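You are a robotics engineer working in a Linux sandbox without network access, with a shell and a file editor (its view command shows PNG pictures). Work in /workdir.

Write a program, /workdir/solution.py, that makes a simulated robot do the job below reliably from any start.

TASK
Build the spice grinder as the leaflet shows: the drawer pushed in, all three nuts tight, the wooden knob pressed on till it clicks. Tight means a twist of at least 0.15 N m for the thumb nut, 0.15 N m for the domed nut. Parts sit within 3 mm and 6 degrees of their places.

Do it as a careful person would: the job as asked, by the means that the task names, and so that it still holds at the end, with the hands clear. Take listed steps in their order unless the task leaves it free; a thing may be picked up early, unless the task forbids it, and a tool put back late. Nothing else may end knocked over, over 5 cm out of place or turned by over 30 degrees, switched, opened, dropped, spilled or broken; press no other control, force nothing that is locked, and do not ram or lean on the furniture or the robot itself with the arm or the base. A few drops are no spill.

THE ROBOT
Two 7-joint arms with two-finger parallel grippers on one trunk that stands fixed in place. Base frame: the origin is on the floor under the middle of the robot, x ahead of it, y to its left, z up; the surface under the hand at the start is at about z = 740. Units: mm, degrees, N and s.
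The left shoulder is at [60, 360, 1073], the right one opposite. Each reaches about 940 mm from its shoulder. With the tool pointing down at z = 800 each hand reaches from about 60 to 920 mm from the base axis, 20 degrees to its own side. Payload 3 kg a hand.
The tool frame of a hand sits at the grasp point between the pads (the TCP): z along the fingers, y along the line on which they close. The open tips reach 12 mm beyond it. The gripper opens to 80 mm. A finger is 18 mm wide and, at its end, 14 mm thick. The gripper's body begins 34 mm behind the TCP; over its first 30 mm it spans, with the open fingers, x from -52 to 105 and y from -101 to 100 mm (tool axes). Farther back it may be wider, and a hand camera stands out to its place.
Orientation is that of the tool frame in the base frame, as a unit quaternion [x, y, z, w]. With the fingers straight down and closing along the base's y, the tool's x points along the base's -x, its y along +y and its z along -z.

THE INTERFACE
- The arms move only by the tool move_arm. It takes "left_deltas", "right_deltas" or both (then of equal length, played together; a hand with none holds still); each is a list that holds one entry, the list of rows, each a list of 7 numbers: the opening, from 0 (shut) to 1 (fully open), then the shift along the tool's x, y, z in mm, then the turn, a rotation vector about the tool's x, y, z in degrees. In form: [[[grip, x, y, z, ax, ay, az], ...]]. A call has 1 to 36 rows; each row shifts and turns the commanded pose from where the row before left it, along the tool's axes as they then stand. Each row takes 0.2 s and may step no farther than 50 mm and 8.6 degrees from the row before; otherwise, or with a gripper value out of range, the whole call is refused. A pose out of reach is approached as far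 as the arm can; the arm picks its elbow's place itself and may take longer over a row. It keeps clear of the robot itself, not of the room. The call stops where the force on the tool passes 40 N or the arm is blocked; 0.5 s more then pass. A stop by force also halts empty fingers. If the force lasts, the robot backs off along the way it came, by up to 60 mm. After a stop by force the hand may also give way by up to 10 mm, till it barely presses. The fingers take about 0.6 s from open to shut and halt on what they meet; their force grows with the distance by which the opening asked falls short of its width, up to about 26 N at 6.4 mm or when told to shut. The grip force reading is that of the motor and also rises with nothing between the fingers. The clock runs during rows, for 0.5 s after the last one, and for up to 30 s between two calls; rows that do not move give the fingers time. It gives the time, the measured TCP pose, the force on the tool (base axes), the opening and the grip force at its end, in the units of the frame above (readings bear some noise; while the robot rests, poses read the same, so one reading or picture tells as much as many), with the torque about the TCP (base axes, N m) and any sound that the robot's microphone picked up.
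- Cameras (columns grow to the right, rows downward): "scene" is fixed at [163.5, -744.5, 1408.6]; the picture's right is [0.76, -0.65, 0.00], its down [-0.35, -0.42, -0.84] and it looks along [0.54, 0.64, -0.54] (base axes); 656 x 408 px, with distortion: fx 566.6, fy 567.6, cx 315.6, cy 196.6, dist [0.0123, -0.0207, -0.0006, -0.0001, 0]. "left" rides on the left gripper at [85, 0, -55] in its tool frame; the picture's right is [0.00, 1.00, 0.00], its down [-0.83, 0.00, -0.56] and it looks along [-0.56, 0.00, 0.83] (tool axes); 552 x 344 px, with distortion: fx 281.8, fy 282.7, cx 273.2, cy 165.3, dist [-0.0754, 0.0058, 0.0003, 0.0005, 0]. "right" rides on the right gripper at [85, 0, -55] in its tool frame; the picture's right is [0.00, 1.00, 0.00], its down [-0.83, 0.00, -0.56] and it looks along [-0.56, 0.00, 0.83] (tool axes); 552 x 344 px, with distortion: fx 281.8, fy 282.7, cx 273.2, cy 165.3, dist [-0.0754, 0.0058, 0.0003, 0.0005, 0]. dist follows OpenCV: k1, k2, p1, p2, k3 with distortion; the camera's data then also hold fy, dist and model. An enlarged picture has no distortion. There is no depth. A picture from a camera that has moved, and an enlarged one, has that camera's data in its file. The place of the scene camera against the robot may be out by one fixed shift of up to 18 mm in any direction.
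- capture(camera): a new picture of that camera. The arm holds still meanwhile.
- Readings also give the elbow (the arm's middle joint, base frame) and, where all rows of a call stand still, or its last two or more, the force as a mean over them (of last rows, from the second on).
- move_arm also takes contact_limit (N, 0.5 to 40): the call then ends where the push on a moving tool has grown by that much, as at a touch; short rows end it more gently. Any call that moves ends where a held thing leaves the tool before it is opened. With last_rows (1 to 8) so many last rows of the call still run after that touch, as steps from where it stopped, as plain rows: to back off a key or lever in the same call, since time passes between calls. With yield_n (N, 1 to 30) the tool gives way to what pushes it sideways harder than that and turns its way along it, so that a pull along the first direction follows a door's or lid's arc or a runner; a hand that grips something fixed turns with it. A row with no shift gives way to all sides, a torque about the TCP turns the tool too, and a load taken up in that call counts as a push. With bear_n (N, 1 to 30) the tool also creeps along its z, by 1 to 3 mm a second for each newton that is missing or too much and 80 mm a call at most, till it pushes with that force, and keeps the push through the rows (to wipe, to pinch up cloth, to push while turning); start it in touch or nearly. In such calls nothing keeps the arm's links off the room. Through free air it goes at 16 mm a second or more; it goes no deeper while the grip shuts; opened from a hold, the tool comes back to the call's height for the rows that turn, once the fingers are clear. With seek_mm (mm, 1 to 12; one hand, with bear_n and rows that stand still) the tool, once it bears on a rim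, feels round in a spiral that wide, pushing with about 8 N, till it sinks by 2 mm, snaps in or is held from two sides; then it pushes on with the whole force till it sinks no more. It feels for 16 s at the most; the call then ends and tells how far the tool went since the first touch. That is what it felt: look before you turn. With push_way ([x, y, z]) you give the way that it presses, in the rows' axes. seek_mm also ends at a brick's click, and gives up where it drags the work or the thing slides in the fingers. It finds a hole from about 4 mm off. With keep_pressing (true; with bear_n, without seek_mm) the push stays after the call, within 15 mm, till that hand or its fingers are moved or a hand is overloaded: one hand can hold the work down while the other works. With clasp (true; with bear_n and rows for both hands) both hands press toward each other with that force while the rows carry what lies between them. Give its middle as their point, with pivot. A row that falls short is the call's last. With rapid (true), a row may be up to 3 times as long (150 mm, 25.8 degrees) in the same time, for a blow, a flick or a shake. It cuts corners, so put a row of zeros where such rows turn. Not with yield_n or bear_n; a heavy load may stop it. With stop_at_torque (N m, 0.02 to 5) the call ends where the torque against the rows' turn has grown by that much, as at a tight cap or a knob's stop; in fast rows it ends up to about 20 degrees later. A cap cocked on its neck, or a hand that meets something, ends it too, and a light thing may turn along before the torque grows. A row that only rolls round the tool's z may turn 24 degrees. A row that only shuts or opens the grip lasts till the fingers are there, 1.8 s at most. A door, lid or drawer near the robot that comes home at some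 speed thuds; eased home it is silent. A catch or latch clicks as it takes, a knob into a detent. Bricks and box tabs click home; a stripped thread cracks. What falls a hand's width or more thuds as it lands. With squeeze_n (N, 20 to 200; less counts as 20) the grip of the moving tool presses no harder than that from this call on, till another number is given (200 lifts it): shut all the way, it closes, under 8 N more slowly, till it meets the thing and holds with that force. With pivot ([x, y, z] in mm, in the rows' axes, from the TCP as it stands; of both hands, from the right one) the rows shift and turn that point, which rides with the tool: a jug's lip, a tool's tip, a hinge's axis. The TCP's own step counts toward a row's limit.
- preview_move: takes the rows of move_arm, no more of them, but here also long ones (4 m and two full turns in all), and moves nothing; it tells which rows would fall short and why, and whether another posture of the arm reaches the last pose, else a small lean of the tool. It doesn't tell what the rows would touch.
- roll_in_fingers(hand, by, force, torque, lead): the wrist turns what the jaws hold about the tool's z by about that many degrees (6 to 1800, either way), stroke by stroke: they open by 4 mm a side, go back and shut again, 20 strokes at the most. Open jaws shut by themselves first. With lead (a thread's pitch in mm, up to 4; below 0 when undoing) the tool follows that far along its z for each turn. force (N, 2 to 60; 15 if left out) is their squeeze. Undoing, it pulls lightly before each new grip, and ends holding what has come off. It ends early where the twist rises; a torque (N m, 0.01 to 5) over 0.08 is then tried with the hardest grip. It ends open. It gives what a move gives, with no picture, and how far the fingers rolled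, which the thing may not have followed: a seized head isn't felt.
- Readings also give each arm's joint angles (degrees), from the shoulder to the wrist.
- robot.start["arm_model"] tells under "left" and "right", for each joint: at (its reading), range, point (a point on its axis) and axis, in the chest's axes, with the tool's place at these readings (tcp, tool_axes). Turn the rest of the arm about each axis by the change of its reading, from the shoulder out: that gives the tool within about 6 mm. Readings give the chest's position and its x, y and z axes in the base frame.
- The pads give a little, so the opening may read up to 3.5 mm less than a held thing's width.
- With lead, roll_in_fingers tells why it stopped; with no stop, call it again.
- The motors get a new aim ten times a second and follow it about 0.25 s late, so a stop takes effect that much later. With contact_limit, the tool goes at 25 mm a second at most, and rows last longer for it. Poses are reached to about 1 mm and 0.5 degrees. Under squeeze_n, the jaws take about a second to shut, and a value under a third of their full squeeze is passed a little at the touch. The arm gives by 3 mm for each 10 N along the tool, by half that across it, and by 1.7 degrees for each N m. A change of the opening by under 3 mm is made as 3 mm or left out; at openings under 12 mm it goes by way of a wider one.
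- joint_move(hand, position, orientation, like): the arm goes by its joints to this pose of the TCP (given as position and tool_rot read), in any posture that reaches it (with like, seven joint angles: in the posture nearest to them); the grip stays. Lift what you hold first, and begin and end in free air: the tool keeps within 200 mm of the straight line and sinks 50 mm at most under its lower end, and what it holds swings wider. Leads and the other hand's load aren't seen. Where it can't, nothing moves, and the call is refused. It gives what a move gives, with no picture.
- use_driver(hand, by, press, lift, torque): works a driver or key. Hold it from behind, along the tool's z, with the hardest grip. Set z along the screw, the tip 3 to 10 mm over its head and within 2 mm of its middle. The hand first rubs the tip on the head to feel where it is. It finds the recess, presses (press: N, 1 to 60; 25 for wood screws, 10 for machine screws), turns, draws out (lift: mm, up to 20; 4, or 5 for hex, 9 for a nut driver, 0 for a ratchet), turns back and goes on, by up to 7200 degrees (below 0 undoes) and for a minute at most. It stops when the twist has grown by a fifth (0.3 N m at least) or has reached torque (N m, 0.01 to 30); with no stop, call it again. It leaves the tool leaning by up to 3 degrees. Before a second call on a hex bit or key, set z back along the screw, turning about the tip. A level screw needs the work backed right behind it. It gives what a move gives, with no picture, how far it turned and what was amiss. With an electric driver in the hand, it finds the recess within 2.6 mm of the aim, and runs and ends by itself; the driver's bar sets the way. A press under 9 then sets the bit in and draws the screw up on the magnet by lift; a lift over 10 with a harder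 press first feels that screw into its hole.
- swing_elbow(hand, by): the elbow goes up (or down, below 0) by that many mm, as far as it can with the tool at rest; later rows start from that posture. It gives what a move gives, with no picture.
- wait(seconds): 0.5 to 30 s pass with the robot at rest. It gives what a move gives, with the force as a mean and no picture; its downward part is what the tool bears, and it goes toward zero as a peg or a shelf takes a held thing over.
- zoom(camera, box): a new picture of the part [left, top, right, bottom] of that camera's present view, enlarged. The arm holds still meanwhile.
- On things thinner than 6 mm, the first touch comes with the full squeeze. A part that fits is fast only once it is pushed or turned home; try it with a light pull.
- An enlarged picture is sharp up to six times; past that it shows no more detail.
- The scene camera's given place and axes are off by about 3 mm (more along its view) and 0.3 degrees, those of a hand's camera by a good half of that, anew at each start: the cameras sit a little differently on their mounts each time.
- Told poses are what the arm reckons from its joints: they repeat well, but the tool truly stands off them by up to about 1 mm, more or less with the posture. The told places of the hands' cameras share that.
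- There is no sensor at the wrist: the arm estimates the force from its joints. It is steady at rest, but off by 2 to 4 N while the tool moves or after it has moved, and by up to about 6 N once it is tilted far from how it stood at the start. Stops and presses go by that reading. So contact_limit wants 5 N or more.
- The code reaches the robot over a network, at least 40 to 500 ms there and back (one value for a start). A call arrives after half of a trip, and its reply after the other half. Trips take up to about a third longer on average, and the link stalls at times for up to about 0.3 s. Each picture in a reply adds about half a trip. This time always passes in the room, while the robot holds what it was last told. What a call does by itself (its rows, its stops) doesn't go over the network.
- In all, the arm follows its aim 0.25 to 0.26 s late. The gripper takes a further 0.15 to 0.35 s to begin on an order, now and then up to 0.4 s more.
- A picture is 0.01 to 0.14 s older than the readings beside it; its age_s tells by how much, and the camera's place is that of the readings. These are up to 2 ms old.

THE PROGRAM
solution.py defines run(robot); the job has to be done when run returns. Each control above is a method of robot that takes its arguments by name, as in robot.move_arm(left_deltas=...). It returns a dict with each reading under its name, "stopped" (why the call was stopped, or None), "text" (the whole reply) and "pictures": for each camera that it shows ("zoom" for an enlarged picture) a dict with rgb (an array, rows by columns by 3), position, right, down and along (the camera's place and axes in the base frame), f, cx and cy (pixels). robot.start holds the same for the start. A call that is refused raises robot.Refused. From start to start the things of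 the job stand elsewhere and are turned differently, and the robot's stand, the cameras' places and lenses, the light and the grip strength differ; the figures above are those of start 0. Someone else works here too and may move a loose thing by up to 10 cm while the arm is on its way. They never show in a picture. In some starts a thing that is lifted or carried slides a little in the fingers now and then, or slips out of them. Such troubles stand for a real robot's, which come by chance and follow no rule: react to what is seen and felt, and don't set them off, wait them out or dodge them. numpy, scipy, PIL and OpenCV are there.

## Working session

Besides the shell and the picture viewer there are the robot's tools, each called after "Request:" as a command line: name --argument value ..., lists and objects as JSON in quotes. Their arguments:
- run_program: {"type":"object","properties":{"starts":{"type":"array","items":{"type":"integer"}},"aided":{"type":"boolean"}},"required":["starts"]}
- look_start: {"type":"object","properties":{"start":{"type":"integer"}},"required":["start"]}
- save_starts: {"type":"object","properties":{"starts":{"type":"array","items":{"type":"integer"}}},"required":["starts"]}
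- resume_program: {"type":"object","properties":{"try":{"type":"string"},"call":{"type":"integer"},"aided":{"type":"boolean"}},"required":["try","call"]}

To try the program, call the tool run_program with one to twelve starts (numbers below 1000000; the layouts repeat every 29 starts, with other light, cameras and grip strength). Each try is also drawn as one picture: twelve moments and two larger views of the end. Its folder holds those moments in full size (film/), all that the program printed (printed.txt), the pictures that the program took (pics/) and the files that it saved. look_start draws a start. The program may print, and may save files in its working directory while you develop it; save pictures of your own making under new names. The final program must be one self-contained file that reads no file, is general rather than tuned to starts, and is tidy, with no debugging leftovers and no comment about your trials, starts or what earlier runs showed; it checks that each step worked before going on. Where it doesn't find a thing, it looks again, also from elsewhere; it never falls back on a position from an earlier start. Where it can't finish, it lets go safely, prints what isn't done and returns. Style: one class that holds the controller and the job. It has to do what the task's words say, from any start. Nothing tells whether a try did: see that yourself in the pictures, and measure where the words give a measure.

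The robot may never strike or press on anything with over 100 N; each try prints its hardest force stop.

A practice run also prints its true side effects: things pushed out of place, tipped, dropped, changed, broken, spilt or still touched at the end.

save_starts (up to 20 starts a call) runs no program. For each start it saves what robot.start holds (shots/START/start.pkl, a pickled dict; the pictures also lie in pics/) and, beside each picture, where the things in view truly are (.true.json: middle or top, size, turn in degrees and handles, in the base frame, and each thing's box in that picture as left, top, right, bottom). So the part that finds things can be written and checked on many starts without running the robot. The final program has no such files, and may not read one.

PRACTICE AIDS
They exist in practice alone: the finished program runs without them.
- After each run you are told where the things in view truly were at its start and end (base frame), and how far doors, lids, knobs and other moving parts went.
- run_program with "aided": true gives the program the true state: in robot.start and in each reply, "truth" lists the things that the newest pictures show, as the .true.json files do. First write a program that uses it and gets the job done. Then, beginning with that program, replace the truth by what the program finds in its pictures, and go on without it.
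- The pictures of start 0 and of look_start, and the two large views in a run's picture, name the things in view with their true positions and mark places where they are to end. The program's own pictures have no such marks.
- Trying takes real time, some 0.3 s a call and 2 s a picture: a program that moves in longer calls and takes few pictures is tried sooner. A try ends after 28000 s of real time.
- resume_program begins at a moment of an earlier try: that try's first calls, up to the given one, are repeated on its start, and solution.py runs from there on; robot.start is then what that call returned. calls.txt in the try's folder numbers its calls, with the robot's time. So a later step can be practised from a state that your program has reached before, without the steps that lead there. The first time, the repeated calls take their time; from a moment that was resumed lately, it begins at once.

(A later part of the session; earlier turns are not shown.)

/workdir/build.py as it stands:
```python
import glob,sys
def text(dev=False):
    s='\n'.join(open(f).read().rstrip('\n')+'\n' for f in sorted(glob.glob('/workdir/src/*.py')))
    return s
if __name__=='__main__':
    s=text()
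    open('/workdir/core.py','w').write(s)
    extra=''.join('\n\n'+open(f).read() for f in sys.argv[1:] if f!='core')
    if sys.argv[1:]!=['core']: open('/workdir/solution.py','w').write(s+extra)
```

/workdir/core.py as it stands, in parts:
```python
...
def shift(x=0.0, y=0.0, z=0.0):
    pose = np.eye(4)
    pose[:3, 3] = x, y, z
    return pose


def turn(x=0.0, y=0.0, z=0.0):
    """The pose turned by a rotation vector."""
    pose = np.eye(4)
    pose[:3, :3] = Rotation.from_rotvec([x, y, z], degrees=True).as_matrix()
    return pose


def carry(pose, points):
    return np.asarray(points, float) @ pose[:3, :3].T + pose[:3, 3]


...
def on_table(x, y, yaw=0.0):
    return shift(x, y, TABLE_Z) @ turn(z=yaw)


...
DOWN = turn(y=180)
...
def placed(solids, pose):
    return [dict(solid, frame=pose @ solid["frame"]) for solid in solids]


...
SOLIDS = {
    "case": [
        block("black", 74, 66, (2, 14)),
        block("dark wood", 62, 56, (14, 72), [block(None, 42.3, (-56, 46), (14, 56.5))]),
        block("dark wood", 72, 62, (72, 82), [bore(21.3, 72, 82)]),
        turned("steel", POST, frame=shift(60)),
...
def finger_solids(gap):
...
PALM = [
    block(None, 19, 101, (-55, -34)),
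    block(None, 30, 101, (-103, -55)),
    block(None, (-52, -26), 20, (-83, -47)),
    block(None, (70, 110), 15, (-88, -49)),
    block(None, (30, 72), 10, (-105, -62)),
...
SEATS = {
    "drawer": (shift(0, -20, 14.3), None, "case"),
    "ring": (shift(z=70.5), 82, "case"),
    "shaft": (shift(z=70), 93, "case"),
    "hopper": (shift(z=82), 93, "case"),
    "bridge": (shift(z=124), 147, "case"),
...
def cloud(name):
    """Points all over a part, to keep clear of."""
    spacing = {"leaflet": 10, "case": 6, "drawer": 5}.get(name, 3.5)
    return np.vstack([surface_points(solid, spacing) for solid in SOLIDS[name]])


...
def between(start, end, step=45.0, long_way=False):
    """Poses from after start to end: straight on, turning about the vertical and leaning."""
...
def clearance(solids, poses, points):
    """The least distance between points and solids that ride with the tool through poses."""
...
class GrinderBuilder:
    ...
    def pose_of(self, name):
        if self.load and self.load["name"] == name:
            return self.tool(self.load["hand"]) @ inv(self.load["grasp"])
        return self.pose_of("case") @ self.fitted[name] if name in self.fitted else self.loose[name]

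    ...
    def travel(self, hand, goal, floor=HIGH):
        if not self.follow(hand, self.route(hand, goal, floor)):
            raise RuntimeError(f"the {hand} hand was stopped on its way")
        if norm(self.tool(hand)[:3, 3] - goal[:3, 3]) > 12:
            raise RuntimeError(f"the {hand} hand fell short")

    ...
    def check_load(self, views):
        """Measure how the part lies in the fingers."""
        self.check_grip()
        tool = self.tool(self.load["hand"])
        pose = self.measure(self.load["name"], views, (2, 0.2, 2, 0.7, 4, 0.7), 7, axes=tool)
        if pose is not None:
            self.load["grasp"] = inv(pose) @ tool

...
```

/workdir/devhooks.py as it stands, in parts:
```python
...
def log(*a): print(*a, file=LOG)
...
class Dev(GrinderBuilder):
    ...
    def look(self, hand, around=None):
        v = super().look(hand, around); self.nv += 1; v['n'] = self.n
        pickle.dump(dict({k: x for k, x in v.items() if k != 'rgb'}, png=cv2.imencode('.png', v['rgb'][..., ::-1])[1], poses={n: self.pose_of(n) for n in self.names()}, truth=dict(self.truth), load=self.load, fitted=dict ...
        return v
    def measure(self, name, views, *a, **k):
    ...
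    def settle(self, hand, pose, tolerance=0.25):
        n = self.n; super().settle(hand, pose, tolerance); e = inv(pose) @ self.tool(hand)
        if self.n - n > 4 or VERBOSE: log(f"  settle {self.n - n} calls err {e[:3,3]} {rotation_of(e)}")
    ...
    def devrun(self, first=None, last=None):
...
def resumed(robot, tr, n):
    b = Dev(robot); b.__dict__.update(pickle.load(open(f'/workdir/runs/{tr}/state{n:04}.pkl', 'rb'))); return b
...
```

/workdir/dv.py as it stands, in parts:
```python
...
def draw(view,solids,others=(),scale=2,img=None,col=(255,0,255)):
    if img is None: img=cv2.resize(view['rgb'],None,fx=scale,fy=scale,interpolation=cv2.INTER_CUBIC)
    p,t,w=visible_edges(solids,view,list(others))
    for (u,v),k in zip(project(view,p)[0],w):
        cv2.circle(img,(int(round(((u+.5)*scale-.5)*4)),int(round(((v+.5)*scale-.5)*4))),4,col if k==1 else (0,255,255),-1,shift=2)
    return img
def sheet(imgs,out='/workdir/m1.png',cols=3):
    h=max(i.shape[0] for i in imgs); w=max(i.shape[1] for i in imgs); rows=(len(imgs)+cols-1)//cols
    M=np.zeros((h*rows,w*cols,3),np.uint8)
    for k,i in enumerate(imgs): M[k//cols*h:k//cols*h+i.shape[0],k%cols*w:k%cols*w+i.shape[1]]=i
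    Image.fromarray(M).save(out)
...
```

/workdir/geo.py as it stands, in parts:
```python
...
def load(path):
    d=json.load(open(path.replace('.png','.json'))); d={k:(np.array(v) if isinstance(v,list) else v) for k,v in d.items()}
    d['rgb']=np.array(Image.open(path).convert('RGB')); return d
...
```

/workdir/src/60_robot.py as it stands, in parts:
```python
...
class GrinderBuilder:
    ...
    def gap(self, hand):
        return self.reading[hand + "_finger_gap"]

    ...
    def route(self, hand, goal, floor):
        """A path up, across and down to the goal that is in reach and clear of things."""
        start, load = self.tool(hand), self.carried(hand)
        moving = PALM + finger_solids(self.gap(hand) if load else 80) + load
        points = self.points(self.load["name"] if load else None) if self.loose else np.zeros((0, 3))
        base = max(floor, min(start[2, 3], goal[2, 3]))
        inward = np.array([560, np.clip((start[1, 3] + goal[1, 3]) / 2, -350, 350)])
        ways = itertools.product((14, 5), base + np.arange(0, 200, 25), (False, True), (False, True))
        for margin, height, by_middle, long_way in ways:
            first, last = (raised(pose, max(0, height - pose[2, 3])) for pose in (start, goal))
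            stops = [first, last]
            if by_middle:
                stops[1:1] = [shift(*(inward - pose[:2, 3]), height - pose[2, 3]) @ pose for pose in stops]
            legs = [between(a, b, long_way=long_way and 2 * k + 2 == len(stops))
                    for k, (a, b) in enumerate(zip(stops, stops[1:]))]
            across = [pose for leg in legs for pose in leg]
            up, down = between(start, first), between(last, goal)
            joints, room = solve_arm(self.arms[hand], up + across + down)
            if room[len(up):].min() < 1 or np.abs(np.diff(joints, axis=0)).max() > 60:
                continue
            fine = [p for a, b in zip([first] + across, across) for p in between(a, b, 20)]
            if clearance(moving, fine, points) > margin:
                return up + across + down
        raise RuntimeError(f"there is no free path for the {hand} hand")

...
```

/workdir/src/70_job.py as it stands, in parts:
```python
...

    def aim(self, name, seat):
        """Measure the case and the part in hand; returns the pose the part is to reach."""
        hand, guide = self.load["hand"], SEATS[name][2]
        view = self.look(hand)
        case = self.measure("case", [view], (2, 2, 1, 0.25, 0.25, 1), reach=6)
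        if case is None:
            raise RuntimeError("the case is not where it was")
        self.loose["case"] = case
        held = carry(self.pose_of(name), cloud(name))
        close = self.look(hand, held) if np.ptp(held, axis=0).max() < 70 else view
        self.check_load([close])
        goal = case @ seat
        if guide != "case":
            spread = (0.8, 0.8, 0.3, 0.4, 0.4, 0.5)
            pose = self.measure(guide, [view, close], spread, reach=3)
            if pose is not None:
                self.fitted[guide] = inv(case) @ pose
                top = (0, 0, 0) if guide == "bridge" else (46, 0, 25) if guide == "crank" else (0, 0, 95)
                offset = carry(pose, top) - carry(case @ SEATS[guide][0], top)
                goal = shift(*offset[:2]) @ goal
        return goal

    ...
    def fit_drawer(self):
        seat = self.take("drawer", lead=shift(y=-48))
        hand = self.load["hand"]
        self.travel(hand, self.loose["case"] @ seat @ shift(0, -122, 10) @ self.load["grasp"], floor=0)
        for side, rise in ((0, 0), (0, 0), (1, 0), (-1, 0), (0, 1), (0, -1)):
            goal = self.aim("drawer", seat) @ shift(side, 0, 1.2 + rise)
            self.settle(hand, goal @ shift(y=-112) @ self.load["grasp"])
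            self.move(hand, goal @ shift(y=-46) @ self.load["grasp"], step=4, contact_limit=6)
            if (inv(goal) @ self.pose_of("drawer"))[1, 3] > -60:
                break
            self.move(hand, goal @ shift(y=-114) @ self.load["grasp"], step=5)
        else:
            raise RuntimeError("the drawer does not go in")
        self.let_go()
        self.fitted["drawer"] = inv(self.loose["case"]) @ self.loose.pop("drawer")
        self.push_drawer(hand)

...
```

```bash
cd /workdir && cat runs/016_start1/log.txt | tail -n +9
```

```text
== case (call 13, 10 s, real 32)
 pick drawer left at [652. 211. 776.] heading 1 lean [-0.  0. -0.]
   #14 42s r {} p[429.1, -499.7, 1040.6] F[-0.1, -0.4, -0.1] gap 80.0  
   #15 45s l {} p[651.6, 211.7, 973.8] F[-0.8, 1.0, -0.6] gap 21.8  
   #17 47s l {} p[652.3, 210.1, 821.8] F[0.0, -0.3, -2.1] gap 21.8  
  see #18 drawer: OK q0.71 c0.58 [674.93 172.46 738.67] y-89.01 t0.42 moved(tool) [-0.54  0.26  1.18] [0.03 0.2  0.2 ] true-err [ 1.09 -0.54 -0.83] yaw -89.0 tilt 0
   #19 48s l {} p[652.5, 211.6, 814.7] F[-0.4, 0.4, 0.3] gap 21.8  
  settle 1 calls err [-0.25  0.52 -0.03] [0.23 0.   0.07]
   #20 51s l {'contact_limit': 10} p[652.7, 211.3, 775.0] F[1.1, -0.3, -0.5] gap 21.8  
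  settle 0 calls err [-0.44  0.22 -0.33] [ 0.12 -0.46  0.07]
   #21 52s l {} p[652.7, 211.3, 774.9] F[1.4, -0.6, -0.4] gap 4.5  
   #22 53s l {} p[652.4, 211.2, 797.3] F[0.2, -0.3, -1.7] gap 4.5  
  gap 4.5
 put down [660. 420. 740.] y-75.00 t0.00
   #23 56s l {} p[628.6, 451.9, 795.9] F[-0.4, -0.3, -1.7] gap 4.5  
  see #24 drawer: OK q0.62 c0.49 [659.57 420.46 759.1 ] y-74.73 t1.12 moved(tool) [0.38 0.18 0.45] [-0.26  0.83 -0.09] true-err [ 1.95  0.22 -0.41] yaw -75.0 tilt 1
   #25 57s l {} p[628.0, 452.1, 787.0] F[0.4, -1.5, -1.6] gap 4.5  
   #26 58s l {} p[628.9, 451.6, 787.9] F[-0.1, -0.6, -1.5] gap 4.5  
  settle 2 calls err [-0.22 -0.44  0.06] [0.17 0.2  0.32]
   #27 60s l {'contact_limit': 6} p[628.9, 451.6, 775.4] F[0.4, -0.3, -0.9] gap 4.5 stopped in row 5 (left hand): the force on the tool changed by as much as was asked; the c 
   #28 61s l {} p[628.9, 451.6, 775.4] F[0.2, -0.2, -0.8] gap 13.4  
   #29 62s l {} p[627.9, 451.3, 820.4] F[-0.2, -0.6, -1.0] gap 13.4  
 pick case right at [667.  25. 824.] heading 84 lean [0. 0. 0.]
   #30 70s l {} p[429.0, 500.0, 1039.3] F[-0.3, 0.2, -0.9] gap 13.4  
   #31 75s r {} p[666.4, 25.2, 975.4] F[1.5, 0.6, -1.0] gap 51.8  
   #33 76s r {} p[667.0, 25.7, 870.0] F[1.4, -0.3, -0.2] gap 51.8  
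  see #34 case: OK q0.78 c0.53 [707.94  21.62 739.72] y-95.88 t0.19 moved(tool) [-0.79 -0.28  0.78] [-0.16 -0.25 -0.08] true-err [0.85 0.39 0.22] yaw -96.0 tilt 0
   #35 78s r {} p[667.1, 25.7, 861.7] F[-0.6, -0.4, 0.1] gap 51.8  
   #36 79s r {} p[667.8, 25.3, 863.4] F[0.7, -0.3, 0.6] gap 51.8  
   #37 80s r {} p[667.7, 25.5, 863.3] F[0.7, -0.1, 0.7] gap 51.8  
  settle 3 calls err [ 0.27 -0.27 -0.08] [-0.09 -0.24  0.03]
   #38 82s r {'contact_limit': 10} p[667.4, 26.0, 823.0] F[0.7, -1.0, 1.2] gap 51.8  
  settle 0 calls err [-0.2   0.08  0.22] [0.41 0.06 0.03]
   #39 83s r {} p[667.3, 25.8, 823.3] F[-1.4, -1.0, 2.0] gap 42.9  
   #40 85s r {} p[666.6, 25.8, 843.4] F[1.3, 0.6, -17.3] gap 42.9  
  gap 42.9
 put down [700.  40. 740.] y-135.00 t0.00
   #41 87s r {} p[671.3, 69.2, 842.3] F[0.0, -0.6, -15.9] gap 42.9  
  see #42 case: OK q0.80 c0.60 [702.15  42.38 758.96] y-134.39 t1.82 moved(tool) [-1.41  0.42  0.12] [-0.37 -0.98 -0.32] true-err [0.52 0.7  0.42] yaw -134.0 tilt 1
   #43 88s r {} p[671.7, 68.6, 835.9] F[0.0, 0.5, -15.5] gap 42.9  
  settle 1 calls err [ 0.03 -0.59 -0.52] [0.38 0.2  0.27]
   #44 90s r {'contact_limit': 14} p[672.1, 69.8, 824.4] F[-2.7, -3.3, -8.0] gap 42.9  
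   #45 92s r {} p[672.0, 69.8, 824.6] F[0.1, -0.5, 0.8] gap 51.8  
   #46 93s r {} p[672.3, 70.2, 866.1] F[0.9, -1.0, 0.1] gap 51.8  
== drawer (call 46, 93 s, real 81)
 pick drawer left at [629. 452. 776.] heading 15 lean [0. 0. 0.]
   #47 98s r {} p[432.5, -501.7, 1038.2] F[0.5, 0.7, -0.6] gap 51.8  
   #48 100s l {} p[629.7, 451.2, 975.2] F[0.2, -0.5, -0.5] gap 22.4  
   #50 102s l {} p[629.4, 451.7, 821.8] F[0.7, 0.7, 0.9] gap 22.4  
  see #51 drawer: OK q0.71 c0.62 [660.12 419.34 738.73] y-75.29 t0.28 moved(tool) [ 0.2  -0.26  1.27] [-0.01  0.28 -0.03] true-err [ 2.23  0.36 -0.77] yaw -75.0 tilt 0
   #52 103s l {} p[628.6, 451.7, 814.2] F[0.4, 0.0, -0.5] gap 22.4  
  settle 1 calls err [0.27 0.31 0.53] [ 0.36 -0.07  0.35]
   #53 105s l {'contact_limit': 10} p[629.1, 451.7, 774.2] F[0.4, 0.8, -0.4] gap 22.4  
  settle 0 calls err [-0.22  0.18  0.53] [-0.04  0.34 -0.22]
   #54 106s l {} p[629.1, 451.6, 774.5] F[0.2, 0.6, -0.5] gap 4.5  
   #55 108s l {} p[628.7, 451.9, 797.0] F[0.2, -0.5, -2.0] gap 4.5  
  gap 4.5
   #56 111s l {} p[612.1, 183.9, 799.5] F[-0.2, 0.2, -2.0] gap 4.5  
  see #57 case: FAIL q0.00 c0.02 [700.6   40.64 740.  ] y-135.27 t0.00 moved(tool) [0. 0. 0.] [-0. -0. -0.] true-err [ 1.6  -0.36  0.5 ] yaw -136.0 tilt 0
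Traceback (most recent call last):
  File "solution.py", line 1479, in devrun
    try: step()
         ~~~~^^
  File "solution.py", line 1313, in fit_drawer
    goal = self.aim("drawer", seat) @ shift(side, 0, 1.2 + rise)
           ~~~~~~~~^^^^^^^^^^^^^^^^
  File "solution.py", line 1243, in aim
    raise RuntimeError("the case is not where it was")
RuntimeError: the case is not where it was
```

View /workdir/runs/016_start1/film.png

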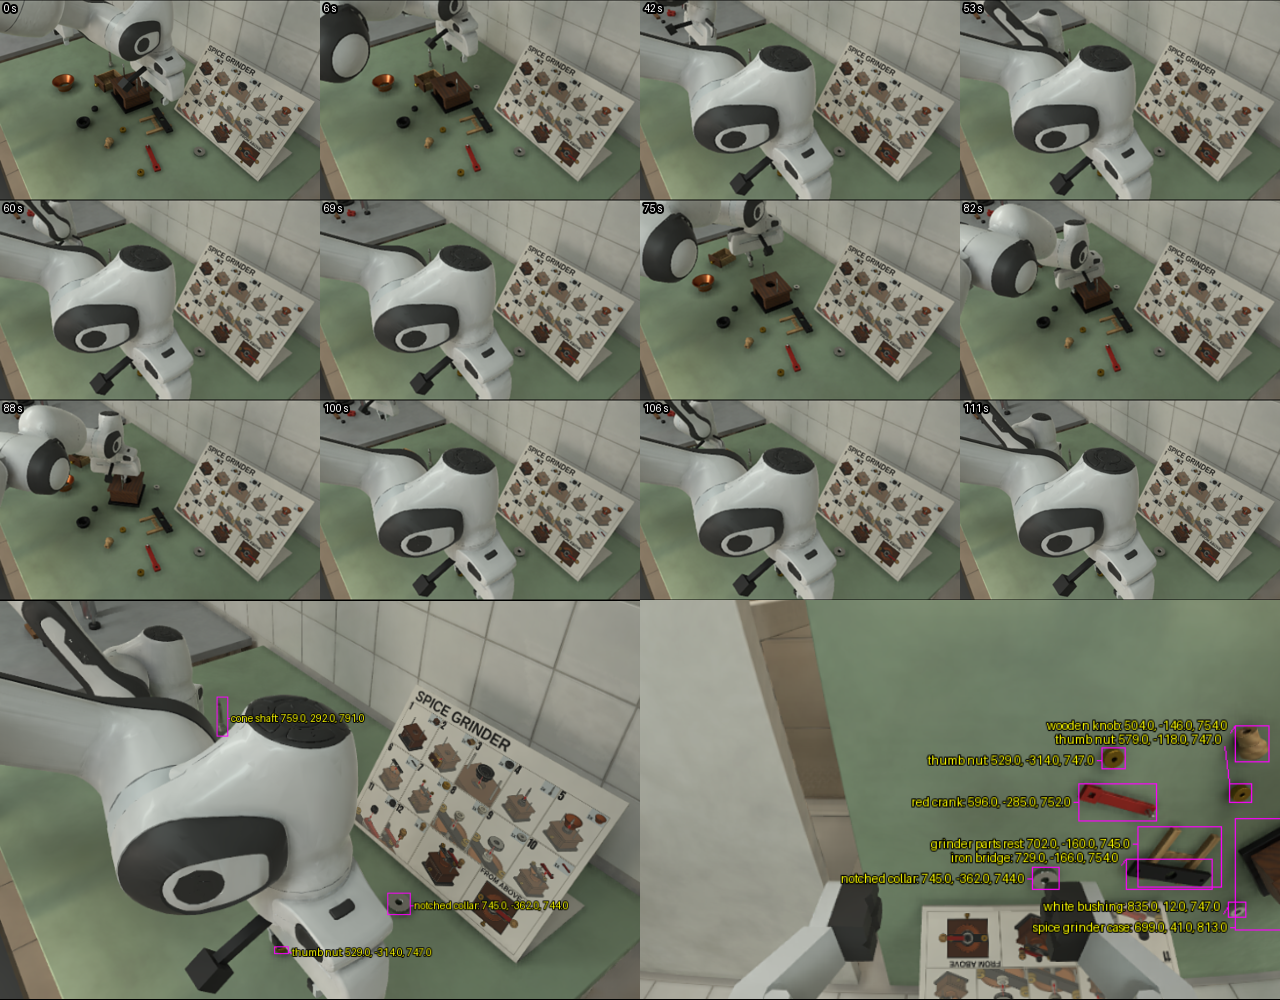

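```bash
cd /workdir && cat > vv.py <<'E'
# usage: vv.py run n1 n2 ... [names=a,b] : draws the saved views with the believed poses
from dv import *
def lv(run,n):
    v=pickle.load(open(glob.glob(f'/workdir/runs/{run}*/v{int(n):04}.pkl')[0],'rb')); v['rgb']=cv2.imdecode(v['png'],1)[...,::-1].copy(); return v
if __name__=='__main__':
    run=sys.argv[1]; ns=[a for a in sys.argv[2:] if '=' not in a]; o=dict(a.split('=') for a in sys.argv[2:] if '=' in a)
    imgs=[]
    for n in ns:
        v=lv(run,n); sc=float(o.get('w',640))/v['rgb'].shape[1]
        img=cv2.resize(v['rgb'],None,fx=sc,fy=sc,interpolation=cv2.INTER_CUBIC)
        if 'gain' in o: img=np.clip((img/255.)**(1/float(o['gain']))*255,0,255).astype(np.uint8)
        for name,P in v['poses'].items():
            if o.get('names','all')=='all' or name in o['names'].split(','):
                others=[s for m,Q in v['poses'].items() if m!=name for s in placed(SOLIDS[m],Q)]
                draw(v,placed(SOLIDS[name],P),others,sc,img)
        cv2.putText(img,str(n),(4,16),0,.6,(255,255,0),2); imgs.append(img)
    sheet(imgs,cols=int(o.get('cols',2)))
E
python vv.py 016 57 24 34 42
```

```text
(no output)
```

View /workdir/m1.png

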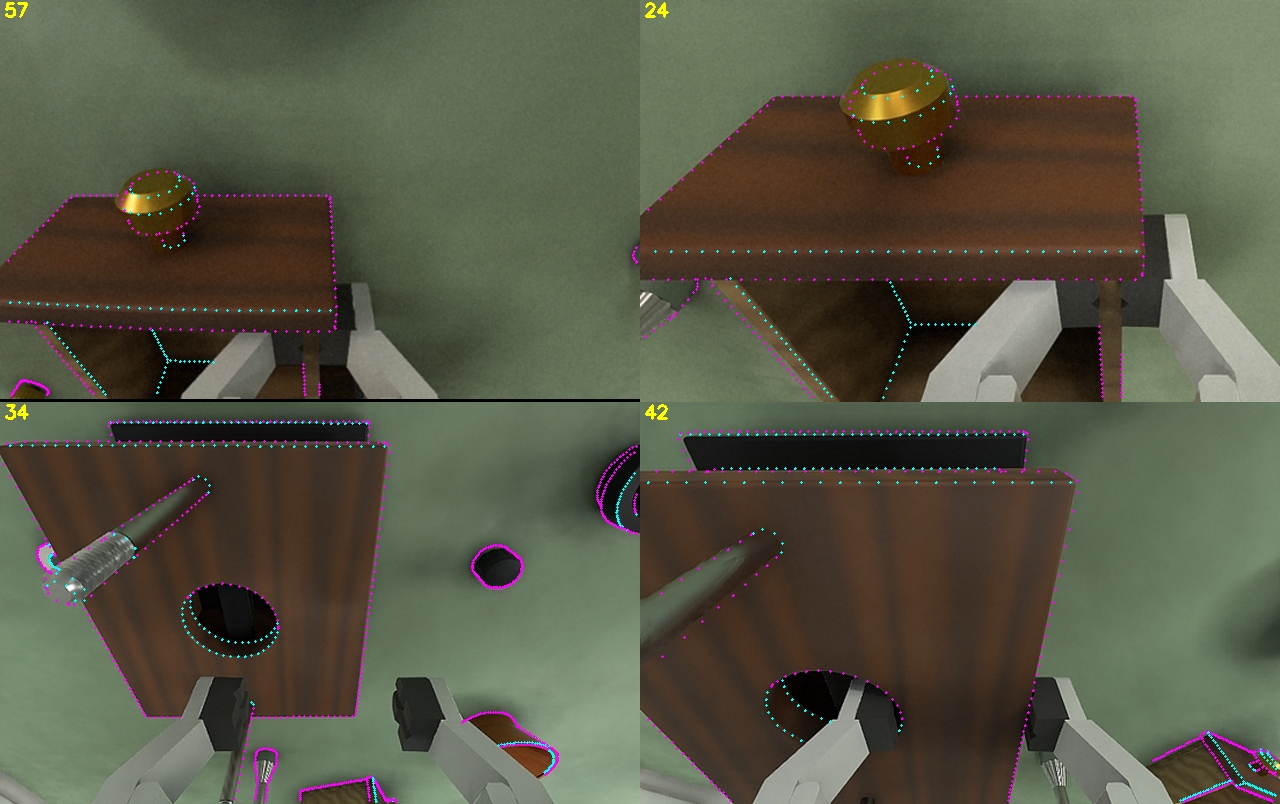

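```bash
cd /workdir && python - <<'E'
p='src/70_job.py'; s=open(p).read()
old=s[s.index('    def aim(self, name, seat):'):s.index('        held = carry(self.pose_of(name), cloud(name))')]
new='''    def check_case(self, hand):
        """Measure the case from where a hand is; returns the view."""
        view = self.look(hand)
        case = self.measure("case", [view], (2, 2, 1, 0.25, 0.25, 1), reach=6)
        if case is None:
            raise RuntimeError("the case is not where it was")
        self.loose["case"] = case
        return view

    def aim(self, name, seat):
        """Measure the case and the part in hand; returns the pose the part is to reach."""
        hand, guide = self.load["hand"], SEATS[name][2]
        view, case = self.check_case(hand), self.loose["case"]
'''
s=s.replace(old,new)
old=s[s.index('        self.travel(hand, self.loose["case"] @ seat @ shift(0, -122, 10)'):s.index('            self.settle(hand, goal @ shift(y=-112)')]
new='''        self.travel(hand, self.loose["case"] @ seat @ shift(0, 20, 150) @ self.load["grasp"], floor=0)
        self.check_case(hand)
        self.travel(hand, self.loose["case"] @ seat @ shift(0, -122, 10) @ self.load["grasp"], floor=0)
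        for side, rise in ((0, 0), (0, 0), (1, 0), (-1, 0), (0, 1), (0, -1)):
            self.check_load([self.look(hand)])
            goal = self.loose["case"] @ seat @ shift(side, 0, 1.2 + rise)
'''
s=s.replace(old,new); open(p,'w').write(s)
E
cat > e1.py <<'E'
VERBOSE=True
def run(robot):
    resumed(robot,'016_start1',46).devrun(first='drawer')
E
python build.py devhooks.py e1.py
```

```text
(no output)
```

Request:
resume_program --try "016_start1" --call 46 --aided true

```text
start 1: the program ran to its end; ended at 160 s after 44 calls; force stops 0; side effects: none; picture: runs/017_start1/film.png
truly, at the start (base frame, mm): spice grinder case middle [707.0, 21.0, 813.0], turned -96.0 degrees; grinder drawer middle [674.0, 173.0, 762.0], turned -89.0 degrees; grinding ring middle [474.0, 0.0, 751.0], turned 90.0 degrees; cone shaft middle [759.0, 292.0, 791.0], turned -108.0 degrees; copper hopper middle [505.0, 264.0, 761.0], turned 15.0 degrees; iron bridge middle [729.0, -166.0, 754.0], turned -102.0 degrees; white bushing middle [835.0, 12.0, 747.0], turned -68.0 degrees; notched collar middle [745.0, -362.0, 744.0], turned 55.0 degrees; red crank middle [596.0, -285.0, 752.0], turned 74.0 degrees; thumb nut middle [529.0, -314.0, 747.0], turned 17.0 degrees; thumb nut middle [579.0, -118.0, 747.0], turned 94.0 degrees; domed nut middle [546.0, 50.0, 749.0], turned 24.0 degrees; wooden knob middle [504.0, -146.0, 754.0], turned -142.0 degrees; grinder parts rest middle [702.0, -160.0, 745.0], turned -102.0 degrees; leaflet middle [909.0, -348.0, 873.0], turned -90.0 degrees
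truly, at the end (base frame, mm): spice grinder case middle [702.0, 39.0, 813.0], turned -136.0 degrees; grinder drawer middle [686.0, 54.0, 776.0], turned -136.0 degrees; grinding ring middle [474.0, 0.0, 751.0], turned 90.0 degrees; iron bridge middle [729.0, -166.0, 754.0], turned -102.0 degrees; white bushing middle [835.0, 12.0, 747.0], turned -68.0 degrees; notched collar middle [745.0, -362.0, 744.0], turned 55.0 degrees; red crank middle [596.0, -285.0, 752.0], turned 74.0 degrees; thumb nut middle [529.0, -314.0, 747.0], turned 17.0 degrees; thumb nut middle [579.0, -118.0, 747.0], turned 94.0 degrees; domed nut middle [546.0, 50.0, 749.0], turned 24.0 degrees; wooden knob middle [504.0, -146.0, 754.0], turned -142.0 degrees; grinder parts rest middle [702.0, -160.0, 745.0], turned -102.0 degrees
FAILED drawer
```

```bash
cd /workdir && cat runs/017_start1/log.txt | tail -n +12 | cut -c1-230
```

```text
  settle 2 calls err [ 0.11  0.12 -0.18] [ 0.03 -0.23  0.11]
   #56 108s l {} p[628.7, 450.9, 774.9] F[0.9, 0.0, 0.4] gap 4.5  
   #57 109s l {} p[628.0, 450.8, 797.1] F[-0.3, 0.2, -2.7] gap 4.5  
  gap 4.5
   #58 120s l {} p[713.7, 84.5, 941.3] F[-0.2, 0.0, -1.2] gap 4.5  
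  see #59 case: OK q0.67 c0.48 [699.2   39.76 739.17] y-135.49 t0.20 moved(tool) [ 0.36 -1.62  0.82] [ 0.06 -0.19  0.23] true-err [ 0.08 -1.01 -0.33] yaw -136.0 tilt 0
   #60 125s l {} p[610.9, 184.5, 799.6] F[-0.2, -1.4, -1.3] gap 4.5  
  see #61 drawer: OK q0.60 c0.47 [598.82 140.77 763.36] y-135.60 t0.87 moved(tool) [-0.52 -0.22  0.42] [0.1  0.9  0.31] true-err [ 1.13 -2.37 -1.14] yaw -135.0 tilt 0
   #62 126s l {} p[618.8, 178.3, 789.6] F[-0.4, 0.6, -1.9] gap 4.5  
   #63 126s l {} p[617.9, 177.1, 790.3] F[-0.4, 1.3, -2.2] gap 4.5  
   #64 127s l {} p[618.5, 178.6, 789.9] F[0.9, 0.3, -2.0] gap 4.5  
   #65 128s l {} p[617.8, 178.1, 790.5] F[1.6, 0.4, -1.7] gap 4.5  
   #66 129s l {} p[617.9, 178.0, 790.3] F[1.5, 0.3, -1.5] gap 4.5  
  settle 5 calls err [ 0.1  -0.16 -0.08] [-0.11  0.16  0.1 ]
   #67 133s l {'contact_limit': 6} p[664.8, 131.1, 789.8] F[-1.2, 0.4, -2.6] gap 4.5  
   #68 134s l {} p[664.7, 131.1, 789.8] F[-0.5, 1.0, -2.1] gap 13.4  
   #69 135s l {} p[663.5, 131.9, 834.1] F[1.2, -0.2, -2.4] gap 13.4  
   #70 136s l {} p[595.4, 147.0, 839.2] F[0.7, -0.5, -1.1] gap 0.0  
   #71 138s l {} p[593.5, 146.9, 783.2] F[0.0, -0.5, -0.5] gap 0.0  
   #72 142s l {'contact_limit': 7} p[632.8, 106.9, 782.9] F[0.4, -0.3, -0.8] gap 0.0 stopped in row 21 (left hand): the force on the tool changed by as much as was asked; the  
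   #73 144s l {} p[624.1, 114.9, 784.0] F[0.7, -1.4, -0.6] gap 0.0  
   #74 145s l {} p[624.0, 115.5, 833.5] F[0.8, -0.3, -1.1] gap 79.4  
  see #75 case: OK q0.67 c0.62 [700.86  38.25 738.38] y-135.59 t0.43 moved(tool) [-2.23  0.14  0.82] [-0.06 -0.24  0.1 ] true-err [ 1.48 -2.35 -1.12] yaw -136.0 tilt 0
  see #76 drawer: OK q0.63 c0.65 [684.96  54.1  753.01] y-135.72 t0.15 moved(tool) [ 2.33 -0.27 -0.51] [0.07 0.56 0.13] true-err [ 1.02 -1.91 -0.49] yaw -136.0 tilt 0
  confirm drawer False [ 0.27 -2.34  0.5 ] y-0.13 t0.56
   #77 147s l {} p[626.7, 114.4, 838.1] F[0.8, 0.6, -1.6] gap 0.0  
   #78 148s l {} p[626.3, 114.3, 783.9] F[0.0, 0.0, 0.4] gap 0.0  
   #79 150s l {'contact_limit': 10} p[633.3, 107.1, 782.0] F[0.1, -2.0, -1.7] gap 0.0 stopped in row 6 (left hand): the force on the tool changed by as much as was asked; the c 
   #80 151s l {} p[624.5, 115.2, 782.7] F[1.9, 0.6, -0.5] gap 0.0  
   #81 152s l {} p[623.8, 115.7, 832.4] F[1.3, -0.9, -2.4] gap 79.7  
  see #82 case: OK q0.68 c0.60 [701.82  37.18 738.43] y-135.52 t0.57 moved(tool) [-1.44 -0.06 -0.04] [-0.03 -0.13 -0.07] true-err [ 1.29 -2.33 -1.07] yaw -136.0 tilt 0
  see #83 drawer: OK q0.60 c0.63 [685.89  53.62 753.35] y-135.65 t0.12 moved(tool) [ 2.75  0.15 -0.84] [0.13 0.52 0.13] true-err [ 0.91 -1.34 -0.15] yaw -136.0 tilt 0
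  confirm drawer False [-0.15 -2.75  0.84] y-0.12 t0.54
   #84 154s l {} p[628.3, 113.9, 838.3] F[0.1, -0.2, -1.3] gap 0.0  
   #85 156s l {} p[627.5, 114.4, 783.0] F[0.2, -0.3, 0.0] gap 0.0  
   #86 158s l {'contact_limit': 14} p[634.3, 105.9, 782.3] F[-0.1, 0.4, -1.3] gap 0.0 stopped in row 6 (left hand): the force on the tool changed by as much as was asked; the c 
   #87 158s l {} p[625.5, 114.5, 782.1] F[0.5, 0.0, -1.3] gap 0.0  
   #88 160s l {} p[625.2, 115.0, 832.1] F[1.2, -0.7, -0.2] gap 79.7  
  see #89 case: OK q0.69 c0.59 [703.27  36.2  738.47] y-135.59 t0.69 moved(tool) [-1.72  0.34 -0.01] [-0.02 -0.12  0.07] true-err [ 0.61 -2.21 -1.04] yaw -136.0 tilt 0
  see #90 drawer: OK q0.62 c0.64 [687.29  52.42 753.  ] y-135.76 t0.19 moved(tool) [ 2.6  -0.04 -0.51] [0.1  0.87 0.17] true-err [ 1.35 -1.62 -0.5 ] yaw -136.0 tilt 0
  confirm drawer False [ 0.06 -2.6   0.51] y-0.16 t0.88
Traceback (most recent call last):
  File "solution.py", line 1487, in devrun
    try: step()
         ~~~~^^
  File "solution.py", line 1331, in fit_drawer
    self.push_drawer(hand)
    ~~~~~~~~~~~~~~~~^^^^^^
  File "solution.py", line 1347, in push_drawer
    raise RuntimeError("the drawer is not home")
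RuntimeError: the drawer is not home
```

```bash
cd /workdir && python vv.py 017 59 89 90 61 gain=1.5; python - <<'E'
import json,glob
f=sorted(glob.glob('/workdir/shots/1/pics/*scene*.true.json')+glob.glob('/workdir/shots/1/*scene*.true.json'))
print(f); d=json.load(open(f[0]))
print(json.dumps(d)[:1800])
E
```

```text
['/workdir/shots/1/pics/000_scene.true.json']
{"time_s": 0.0, "things": [{"name": "spice grinder case", "centre": [707.0, 21.0, 813.0], "size": [148.0, 132.0, 147.0], "yaw": -96.0, "tilt": 0, "foot_top_z": [740.0, 887.0], "box": [225, 129, 314, 233]}, {"name": "grinder drawer", "centre": [674.0, 173.0, 762.0], "size": [90.0, 126.0, 45.0], "yaw": -89.0, "tilt": 0, "foot_top_z": [740.0, 785.0], "box": [191, 140, 249, 189]}, {"name": "grinding ring", "centre": [474.0, 0.0, 751.0], "size": [52.0, 52.0, 22.0], "yaw": 90.0, "tilt": 0, "foot_top_z": [740.0, 762.0], "box": [156, 238, 185, 263]}, {"name": "cone shaft", "centre": [759.0, 292.0, 791.0], "size": [25.0, 25.0, 103.0], "yaw": -108.0, "tilt": 0, "foot_top_z": [740.0, 843.0], "box": [222, 104, 233, 138]}, {"name": "copper hopper", "centre": [505.0, 264.0, 761.0], "size": [96.0, 96.0, 42.0], "yaw": 15.0, "tilt": 0, "foot_top_z": [740.0, 782.0], "box": [107, 151, 152, 187]}, {"name": "iron bridge", "centre": [729.0, -166.0, 754.0], "size": [140.0, 28.0, 8.0], "yaw": -102.0, "tilt": 0, "foot_top_z": [750.0, 758.0], "box": [311, 218, 355, 273]}, {"name": "white bushing", "centre": [835.0, 12.0, 747.0], "size": [26.0, 26.0, 15.0], "yaw": -68.0, "tilt": 0, "foot_top_z": [740.0, 755.0]}, {"name": "notched collar", "centre": [745.0, -362.0, 744.0], "size": [40.0, 40.0, 9.0], "yaw": 55.0, "tilt": 0, "foot_top_z": [740.0, 749.0], "box": [397, 299, 420, 321]}, {"name": "red crank", "centre": [596.0, -285.0, 752.0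], "size": [110.0, 22.0, 25.0], "yaw": 74.0, "tilt": 0, "foot_top_z": [740.0, 765.0], "box": [298, 293, 330, 352]}, {"name": "thumb nut", "centre": [529.0, -314.0, 747.0], "size": [24.0, 24.0, 14.0], "yaw": 17.0, "tilt": 0, "foot_top_z": [740.0, 754.0], "box": [281, 345, 296, 361]}, {"name": "thumb nut", "centre": [579.0, -118.0, 747.0], "size": [24.0, 24.0, 14.0], "y
```

View /workdir/m1.png

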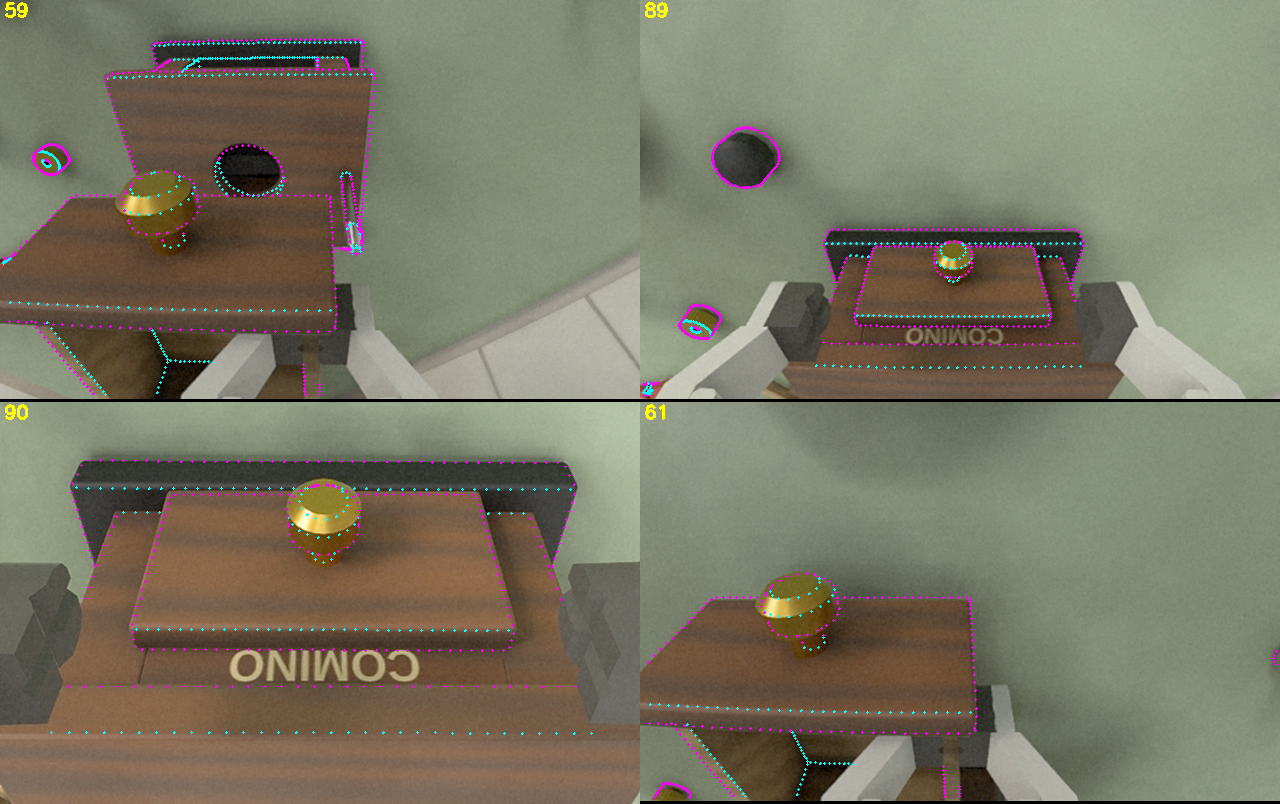

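```bash
cd /workdir && python - <<'E'
import json,glob
d=json.load(open('/workdir/shots/1/pics/000_scene.true.json'))
print(d.keys(), {k for t in d['things'] for k in t})
E
cat > e1.py <<'E'
VERBOSE=True
def run(robot):
    b=resumed(robot,'016_start1',46); b.n=90
    b.loose['case']=on_table(703,37,-135.6); del b.loose['drawer']; b.fitted['drawer']=shift(0,-22,14.3)
    b.opening['left']=80
    C=b.loose['case']
    for k,(y,z,lean) in enumerate(((-57,130,0),(-57,110,20))):
        G=C@shift(60,y,z)@turn(z=180)@DOWN@turn(y=lean)
        b.travel('left',G)
        b.look('left'); b.look('left',carry(C,[(45,-64,14),(45,-50,60),(0,-64,60)]))
E
python build.py devhooks.py e1.py; tail -3 runs/017_start1/calls.txt
```

```text
dict_keys(['time_s', 'things']) {'name', 'centre', 'foot_top_z', 'yaw', 'tilt', 'size', 'box'}
88 159.9 s move_arm
89 159.9 s capture
90 160.2 s zoom
```

Request:
resume_program --try "017_start1" --call 90 --aided true

```text
start 1: the program crashed; ended at 165 s after 1 calls; force stops 1, the hardest at 40 N; side effects: grinder case is still touched; picture: runs/018_start1/film.png
truly, at the start (base frame, mm): spice grinder case middle [707.0, 21.0, 813.0], turned -96.0 degrees; grinder drawer middle [674.0, 173.0, 762.0], turned -89.0 degrees; grinding ring middle [474.0, 0.0, 751.0], turned 90.0 degrees; cone shaft middle [759.0, 292.0, 791.0], turned -108.0 degrees; copper hopper middle [505.0, 264.0, 761.0], turned 15.0 degrees; iron bridge middle [729.0, -166.0, 754.0], turned -102.0 degrees; white bushing middle [835.0, 12.0, 747.0], turned -68.0 degrees; notched collar middle [745.0, -362.0, 744.0], turned 55.0 degrees; red crank middle [596.0, -285.0, 752.0], turned 74.0 degrees; thumb nut middle [529.0, -314.0, 747.0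], turned 17.0 degrees; thumb nut middle [579.0, -118.0, 747.0], turned 94.0 degrees; domed nut middle [546.0, 50.0, 749.0], turned 24.0 degrees; wooden knob middle [504.0, -146.0, 754.0], turned -142.0 degrees; grinder parts rest middle [702.0, -160.0, 745.0], turned -102.0 degrees; leaflet middle [909.0, -348.0, 873.0], turned -90.0 degrees
truly, at the end (base frame, mm): spice grinder case middle [702.0, 39.0, 813.0], turned -136.0 degrees; grinder drawer middle [686.0, 54.0, 776.0], turned -136.0 degrees; cone shaft middle [759.0, 292.0, 791.0], turned -108.0 degrees; copper hopper middle [505.0, 264.0, 761.0], turned 15.0 degrees; iron bridge middle [729.0, -166.0, 754.0], turned -102.0 degrees; white bushing middle [835.0, 12.0, 747.0], turned -68.0 degrees; notched collar middle [745.0, -362.0, 744.0], turned 55.0 degrees; red crank middle [596.0, -285.0, 752.0], turned 74.0 degrees; thumb nut middle [529.0, -314.0, 747.0], turned 17.0 degrees; thumb nut middle [579.0, -118.0, 747.0], turned 94.0 degrees; domed nut middle [546.0, 50.0, 749.0], turned 24.0 degrees; wooden knob middle [504.0, -146.0, 754.0], turned -142.0 degrees; grinder parts rest middle [702.0, -160.0, 745.0], turned -102.0 degrees
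Traceback (most recent call last):
  File "solution.py", line 1506, in run
    b.travel('left',G)
    ~~~~~~~~^^^^^^^^^^
  File "solution.py", line 876, in travel
    raise RuntimeError(f"the {hand} hand was stopped on its way")
RuntimeError: the left hand was stopped on its way
```

```bash
cd /workdir && python - <<'E'
p='src/60_robot.py'; s=open(p).read()
s=s.replace('''        moving = PALM + finger_solids(self.gap(hand) if load else 80) + load
''','''        moving = PALM + finger_solids(self.gap(hand) if load else 80) + load
        closing = PALM + finger_solids(self.gap(hand) if load else self.opening[hand])
''')
s=s.replace('''            if clearance(moving, fine, points) > margin:
''','''            if clearance(moving, fine, points) > margin and clearance(
                    closing, between(last, goal, 15), points) > 1:
''')
open(p,'w').write(s)
E
sed -i 's/((-57,130,0),(-57,110,20))/((60,-57,175,0),(125,-57,75,25))/; s/for k,(y,z,lean)/for k,(x,y,z,lean)/; s/shift(60,y,z)/shift(x,y,z)/' e1.py; python build.py devhooks.py e1.py
```

```text
(no output)
```

Request:
resume_program --try "017_start1" --call 90 --aided true

```text
start 1: the program crashed; ended at 165 s after 3 calls; force stops 0; side effects: none; picture: runs/019_start1/film.png
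truly, at the start (base frame, mm): spice grinder case middle [707.0, 21.0, 813.0], turned -96.0 degrees; grinder drawer middle [674.0, 173.0, 762.0], turned -89.0 degrees; grinding ring middle [474.0, 0.0, 751.0], turned 90.0 degrees; cone shaft middle [759.0, 292.0, 791.0], turned -108.0 degrees; copper hopper middle [505.0, 264.0, 761.0], turned 15.0 degrees; iron bridge middle [729.0, -166.0, 754.0], turned -102.0 degrees; white bushing middle [835.0, 12.0, 747.0], turned -68.0 degrees; notched collar middle [745.0, -362.0, 744.0], turned 55.0 degrees; red crank middle [596.0, -285.0, 752.0], turned 74.0 degrees; thumb nut middle [529.0, -314.0, 747.0], turned 17.0 degrees; thumb nut middle [579.0, -118.0, 747.0], turned 94.0 degrees; domed nut middle [546.0, 50.0, 749.0], turned 24.0 degrees; wooden knob middle [504.0, -146.0, 754.0], turned -142.0 degrees; grinder parts rest middle [702.0, -160.0, 745.0], turned -102.0 degrees; leaflet middle [909.0, -348.0, 873.0], turned -90.0 degrees
truly, at the end (base frame, mm): spice grinder case middle [702.0, 39.0, 813.0], turned -136.0 degrees; grinder drawer middle [686.0, 54.0, 776.0], turned -136.0 degrees; cone shaft middle [759.0, 292.0, 791.0], turned -108.0 degrees; copper hopper middle [505.0, 264.0, 761.0], turned 15.0 degrees; iron bridge middle [729.0, -166.0, 754.0], turned -102.0 degrees; white bushing middle [835.0, 12.0, 747.0], turned -68.0 degrees; notched collar middle [745.0, -362.0, 744.0], turned 55.0 degrees; red crank middle [596.0, -285.0, 752.0], turned 74.0 degrees; thumb nut middle [529.0, -314.0, 747.0], turned 17.0 degrees; thumb nut middle [579.0, -118.0, 747.0], turned 94.0 degrees; domed nut middle [546.0, 50.0, 749.0], turned 24.0 degrees; wooden knob middle [504.0, -146.0, 754.0], turned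 -142.0 degrees; grinder parts rest middle [702.0, -160.0, 745.0], turned -102.0 degrees
Traceback (most recent call last):
  File "solution.py", line 1508, in run
    b.travel('left',G)
    ~~~~~~~~^^^^^^^^^^
  File "solution.py", line 877, in travel
    if not self.follow(hand, self.route(hand, goal, floor)):
                             ~~~~~~~~~~^^^^^^^^^^^^^^^^^^^
  File "solution.py", line 874, in route
    raise RuntimeError(f"there is no free path for the {hand} hand")
RuntimeError: there is no free path for the left hand
```

```bash
cd /workdir && cat runs/019_start1/log.txt; ls runs/019_start1; python vv.py 019 $(ls runs/019_start1 | grep ^v | tr -dc '0-9\n') gain=1.5
```

```text
   #91 165s l {} p[619.8, 34.9, 915.5] F[0.3, 0.3, -0.3] gap 79.7  
calls.txt
film
film.png
log.txt
pics
printed.txt
solution.py
v0092.pkl
v0093.pkl
```

View /workdir/m1.png

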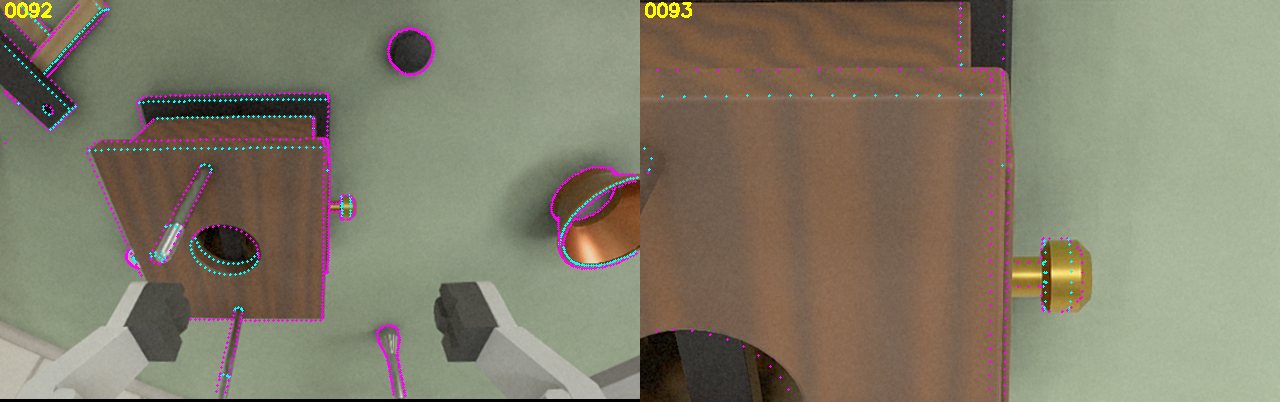

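```bash
cd /workdir && cat > e1.py <<'E'
VERBOSE=True
def run(robot):
    b=resumed(robot,'016_start1',46); b.n=90
    b.loose['case']=on_table(703,37,-135.6); del b.loose['drawer']; b.fitted['drawer']=shift(0,-22,14.3)
    b.opening['left']=80
    C=b.loose['case']
    for k,(x,y,z,a,lean) in enumerate(((105,-58,60,180,0),(-105,-58,60,0,0),(0,-150,50,90,0))):
        G=C@shift(x,y,z)@turn(z=a)@DOWN@turn(y=lean)
        try: b.travel('left',G)
        except RuntimeError as e: log(k,e); continue
        b.look('left'); b.look('left',carry(C,[(45,-70,14),(45,-50,80),(-45,-70,60)]))
E
python build.py devhooks.py e1.py
```

```text
(no output)
```

Request:
resume_program --try "017_start1" --call 90 --aided true

```text
start 1: the program ran to its end; ended at 178 s after 9 calls; force stops 0; side effects: none; picture: runs/020_start1/film.png
truly, at the start (base frame, mm): spice grinder case middle [707.0, 21.0, 813.0], turned -96.0 degrees; grinder drawer middle [674.0, 173.0, 762.0], turned -89.0 degrees; grinding ring middle [474.0, 0.0, 751.0], turned 90.0 degrees; cone shaft middle [759.0, 292.0, 791.0], turned -108.0 degrees; copper hopper middle [505.0, 264.0, 761.0], turned 15.0 degrees; iron bridge middle [729.0, -166.0, 754.0], turned -102.0 degrees; white bushing middle [835.0, 12.0, 747.0], turned -68.0 degrees; notched collar middle [745.0, -362.0, 744.0], turned 55.0 degrees; red crank middle [596.0, -285.0, 752.0], turned 74.0 degrees; thumb nut middle [529.0, -314.0, 747.0], turned 17.0 degrees; thumb nut middle [579.0, -118.0, 747.0], turned 94.0 degrees; domed nut middle [546.0, 50.0, 749.0], turned 24.0 degrees; wooden knob middle [504.0, -146.0, 754.0], turned -142.0 degrees; grinder parts rest middle [702.0, -160.0, 745.0], turned -102.0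 degrees; leaflet middle [909.0, -348.0, 873.0], turned -90.0 degrees
truly, at the end (base frame, mm): spice grinder case middle [702.0, 39.0, 813.0], turned -136.0 degrees; grinder drawer middle [686.0, 54.0, 776.0], turned -136.0 degrees; cone shaft middle [759.0, 292.0, 791.0], turned -108.0 degrees; iron bridge middle [729.0, -166.0, 754.0], turned -102.0 degrees; white bushing middle [835.0, 12.0, 747.0], turned -68.0 degrees; notched collar middle [745.0, -362.0, 744.0], turned 55.0 degrees; red crank middle [596.0, -285.0, 752.0], turned 74.0 degrees; thumb nut middle [529.0, -314.0, 747.0], turned 17.0 degrees; thumb nut middle [579.0, -118.0, 747.0], turned 94.0 degrees; domed nut middle [546.0, 50.0, 749.0], turned 24.0 degrees; wooden knob middle [504.0, -146.0, 754.0], turned -142.0 degrees; grinder parts rest middle [702.0, -160.0, 745.0], turned -102.0 degrees
```

```bash
cd /workdir && cat runs/020_start1/log.txt; python vv.py 020 $(ls runs/020_start1 | grep ^v | tr -dc '0-9\n') gain=1.5
```

```text
   #91 165s l {} p[586.8, 5.1, 800.1] F[-0.3, 0.6, 0.1] gap 79.7  
   #94 173s l {} p[737.7, 151.2, 799.5] F[0.3, -0.6, -1.4] gap 79.7  
   #97 178s l {} p[597.6, 143.7, 789.6] F[-0.3, -0.1, -0.4] gap 79.7  
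```

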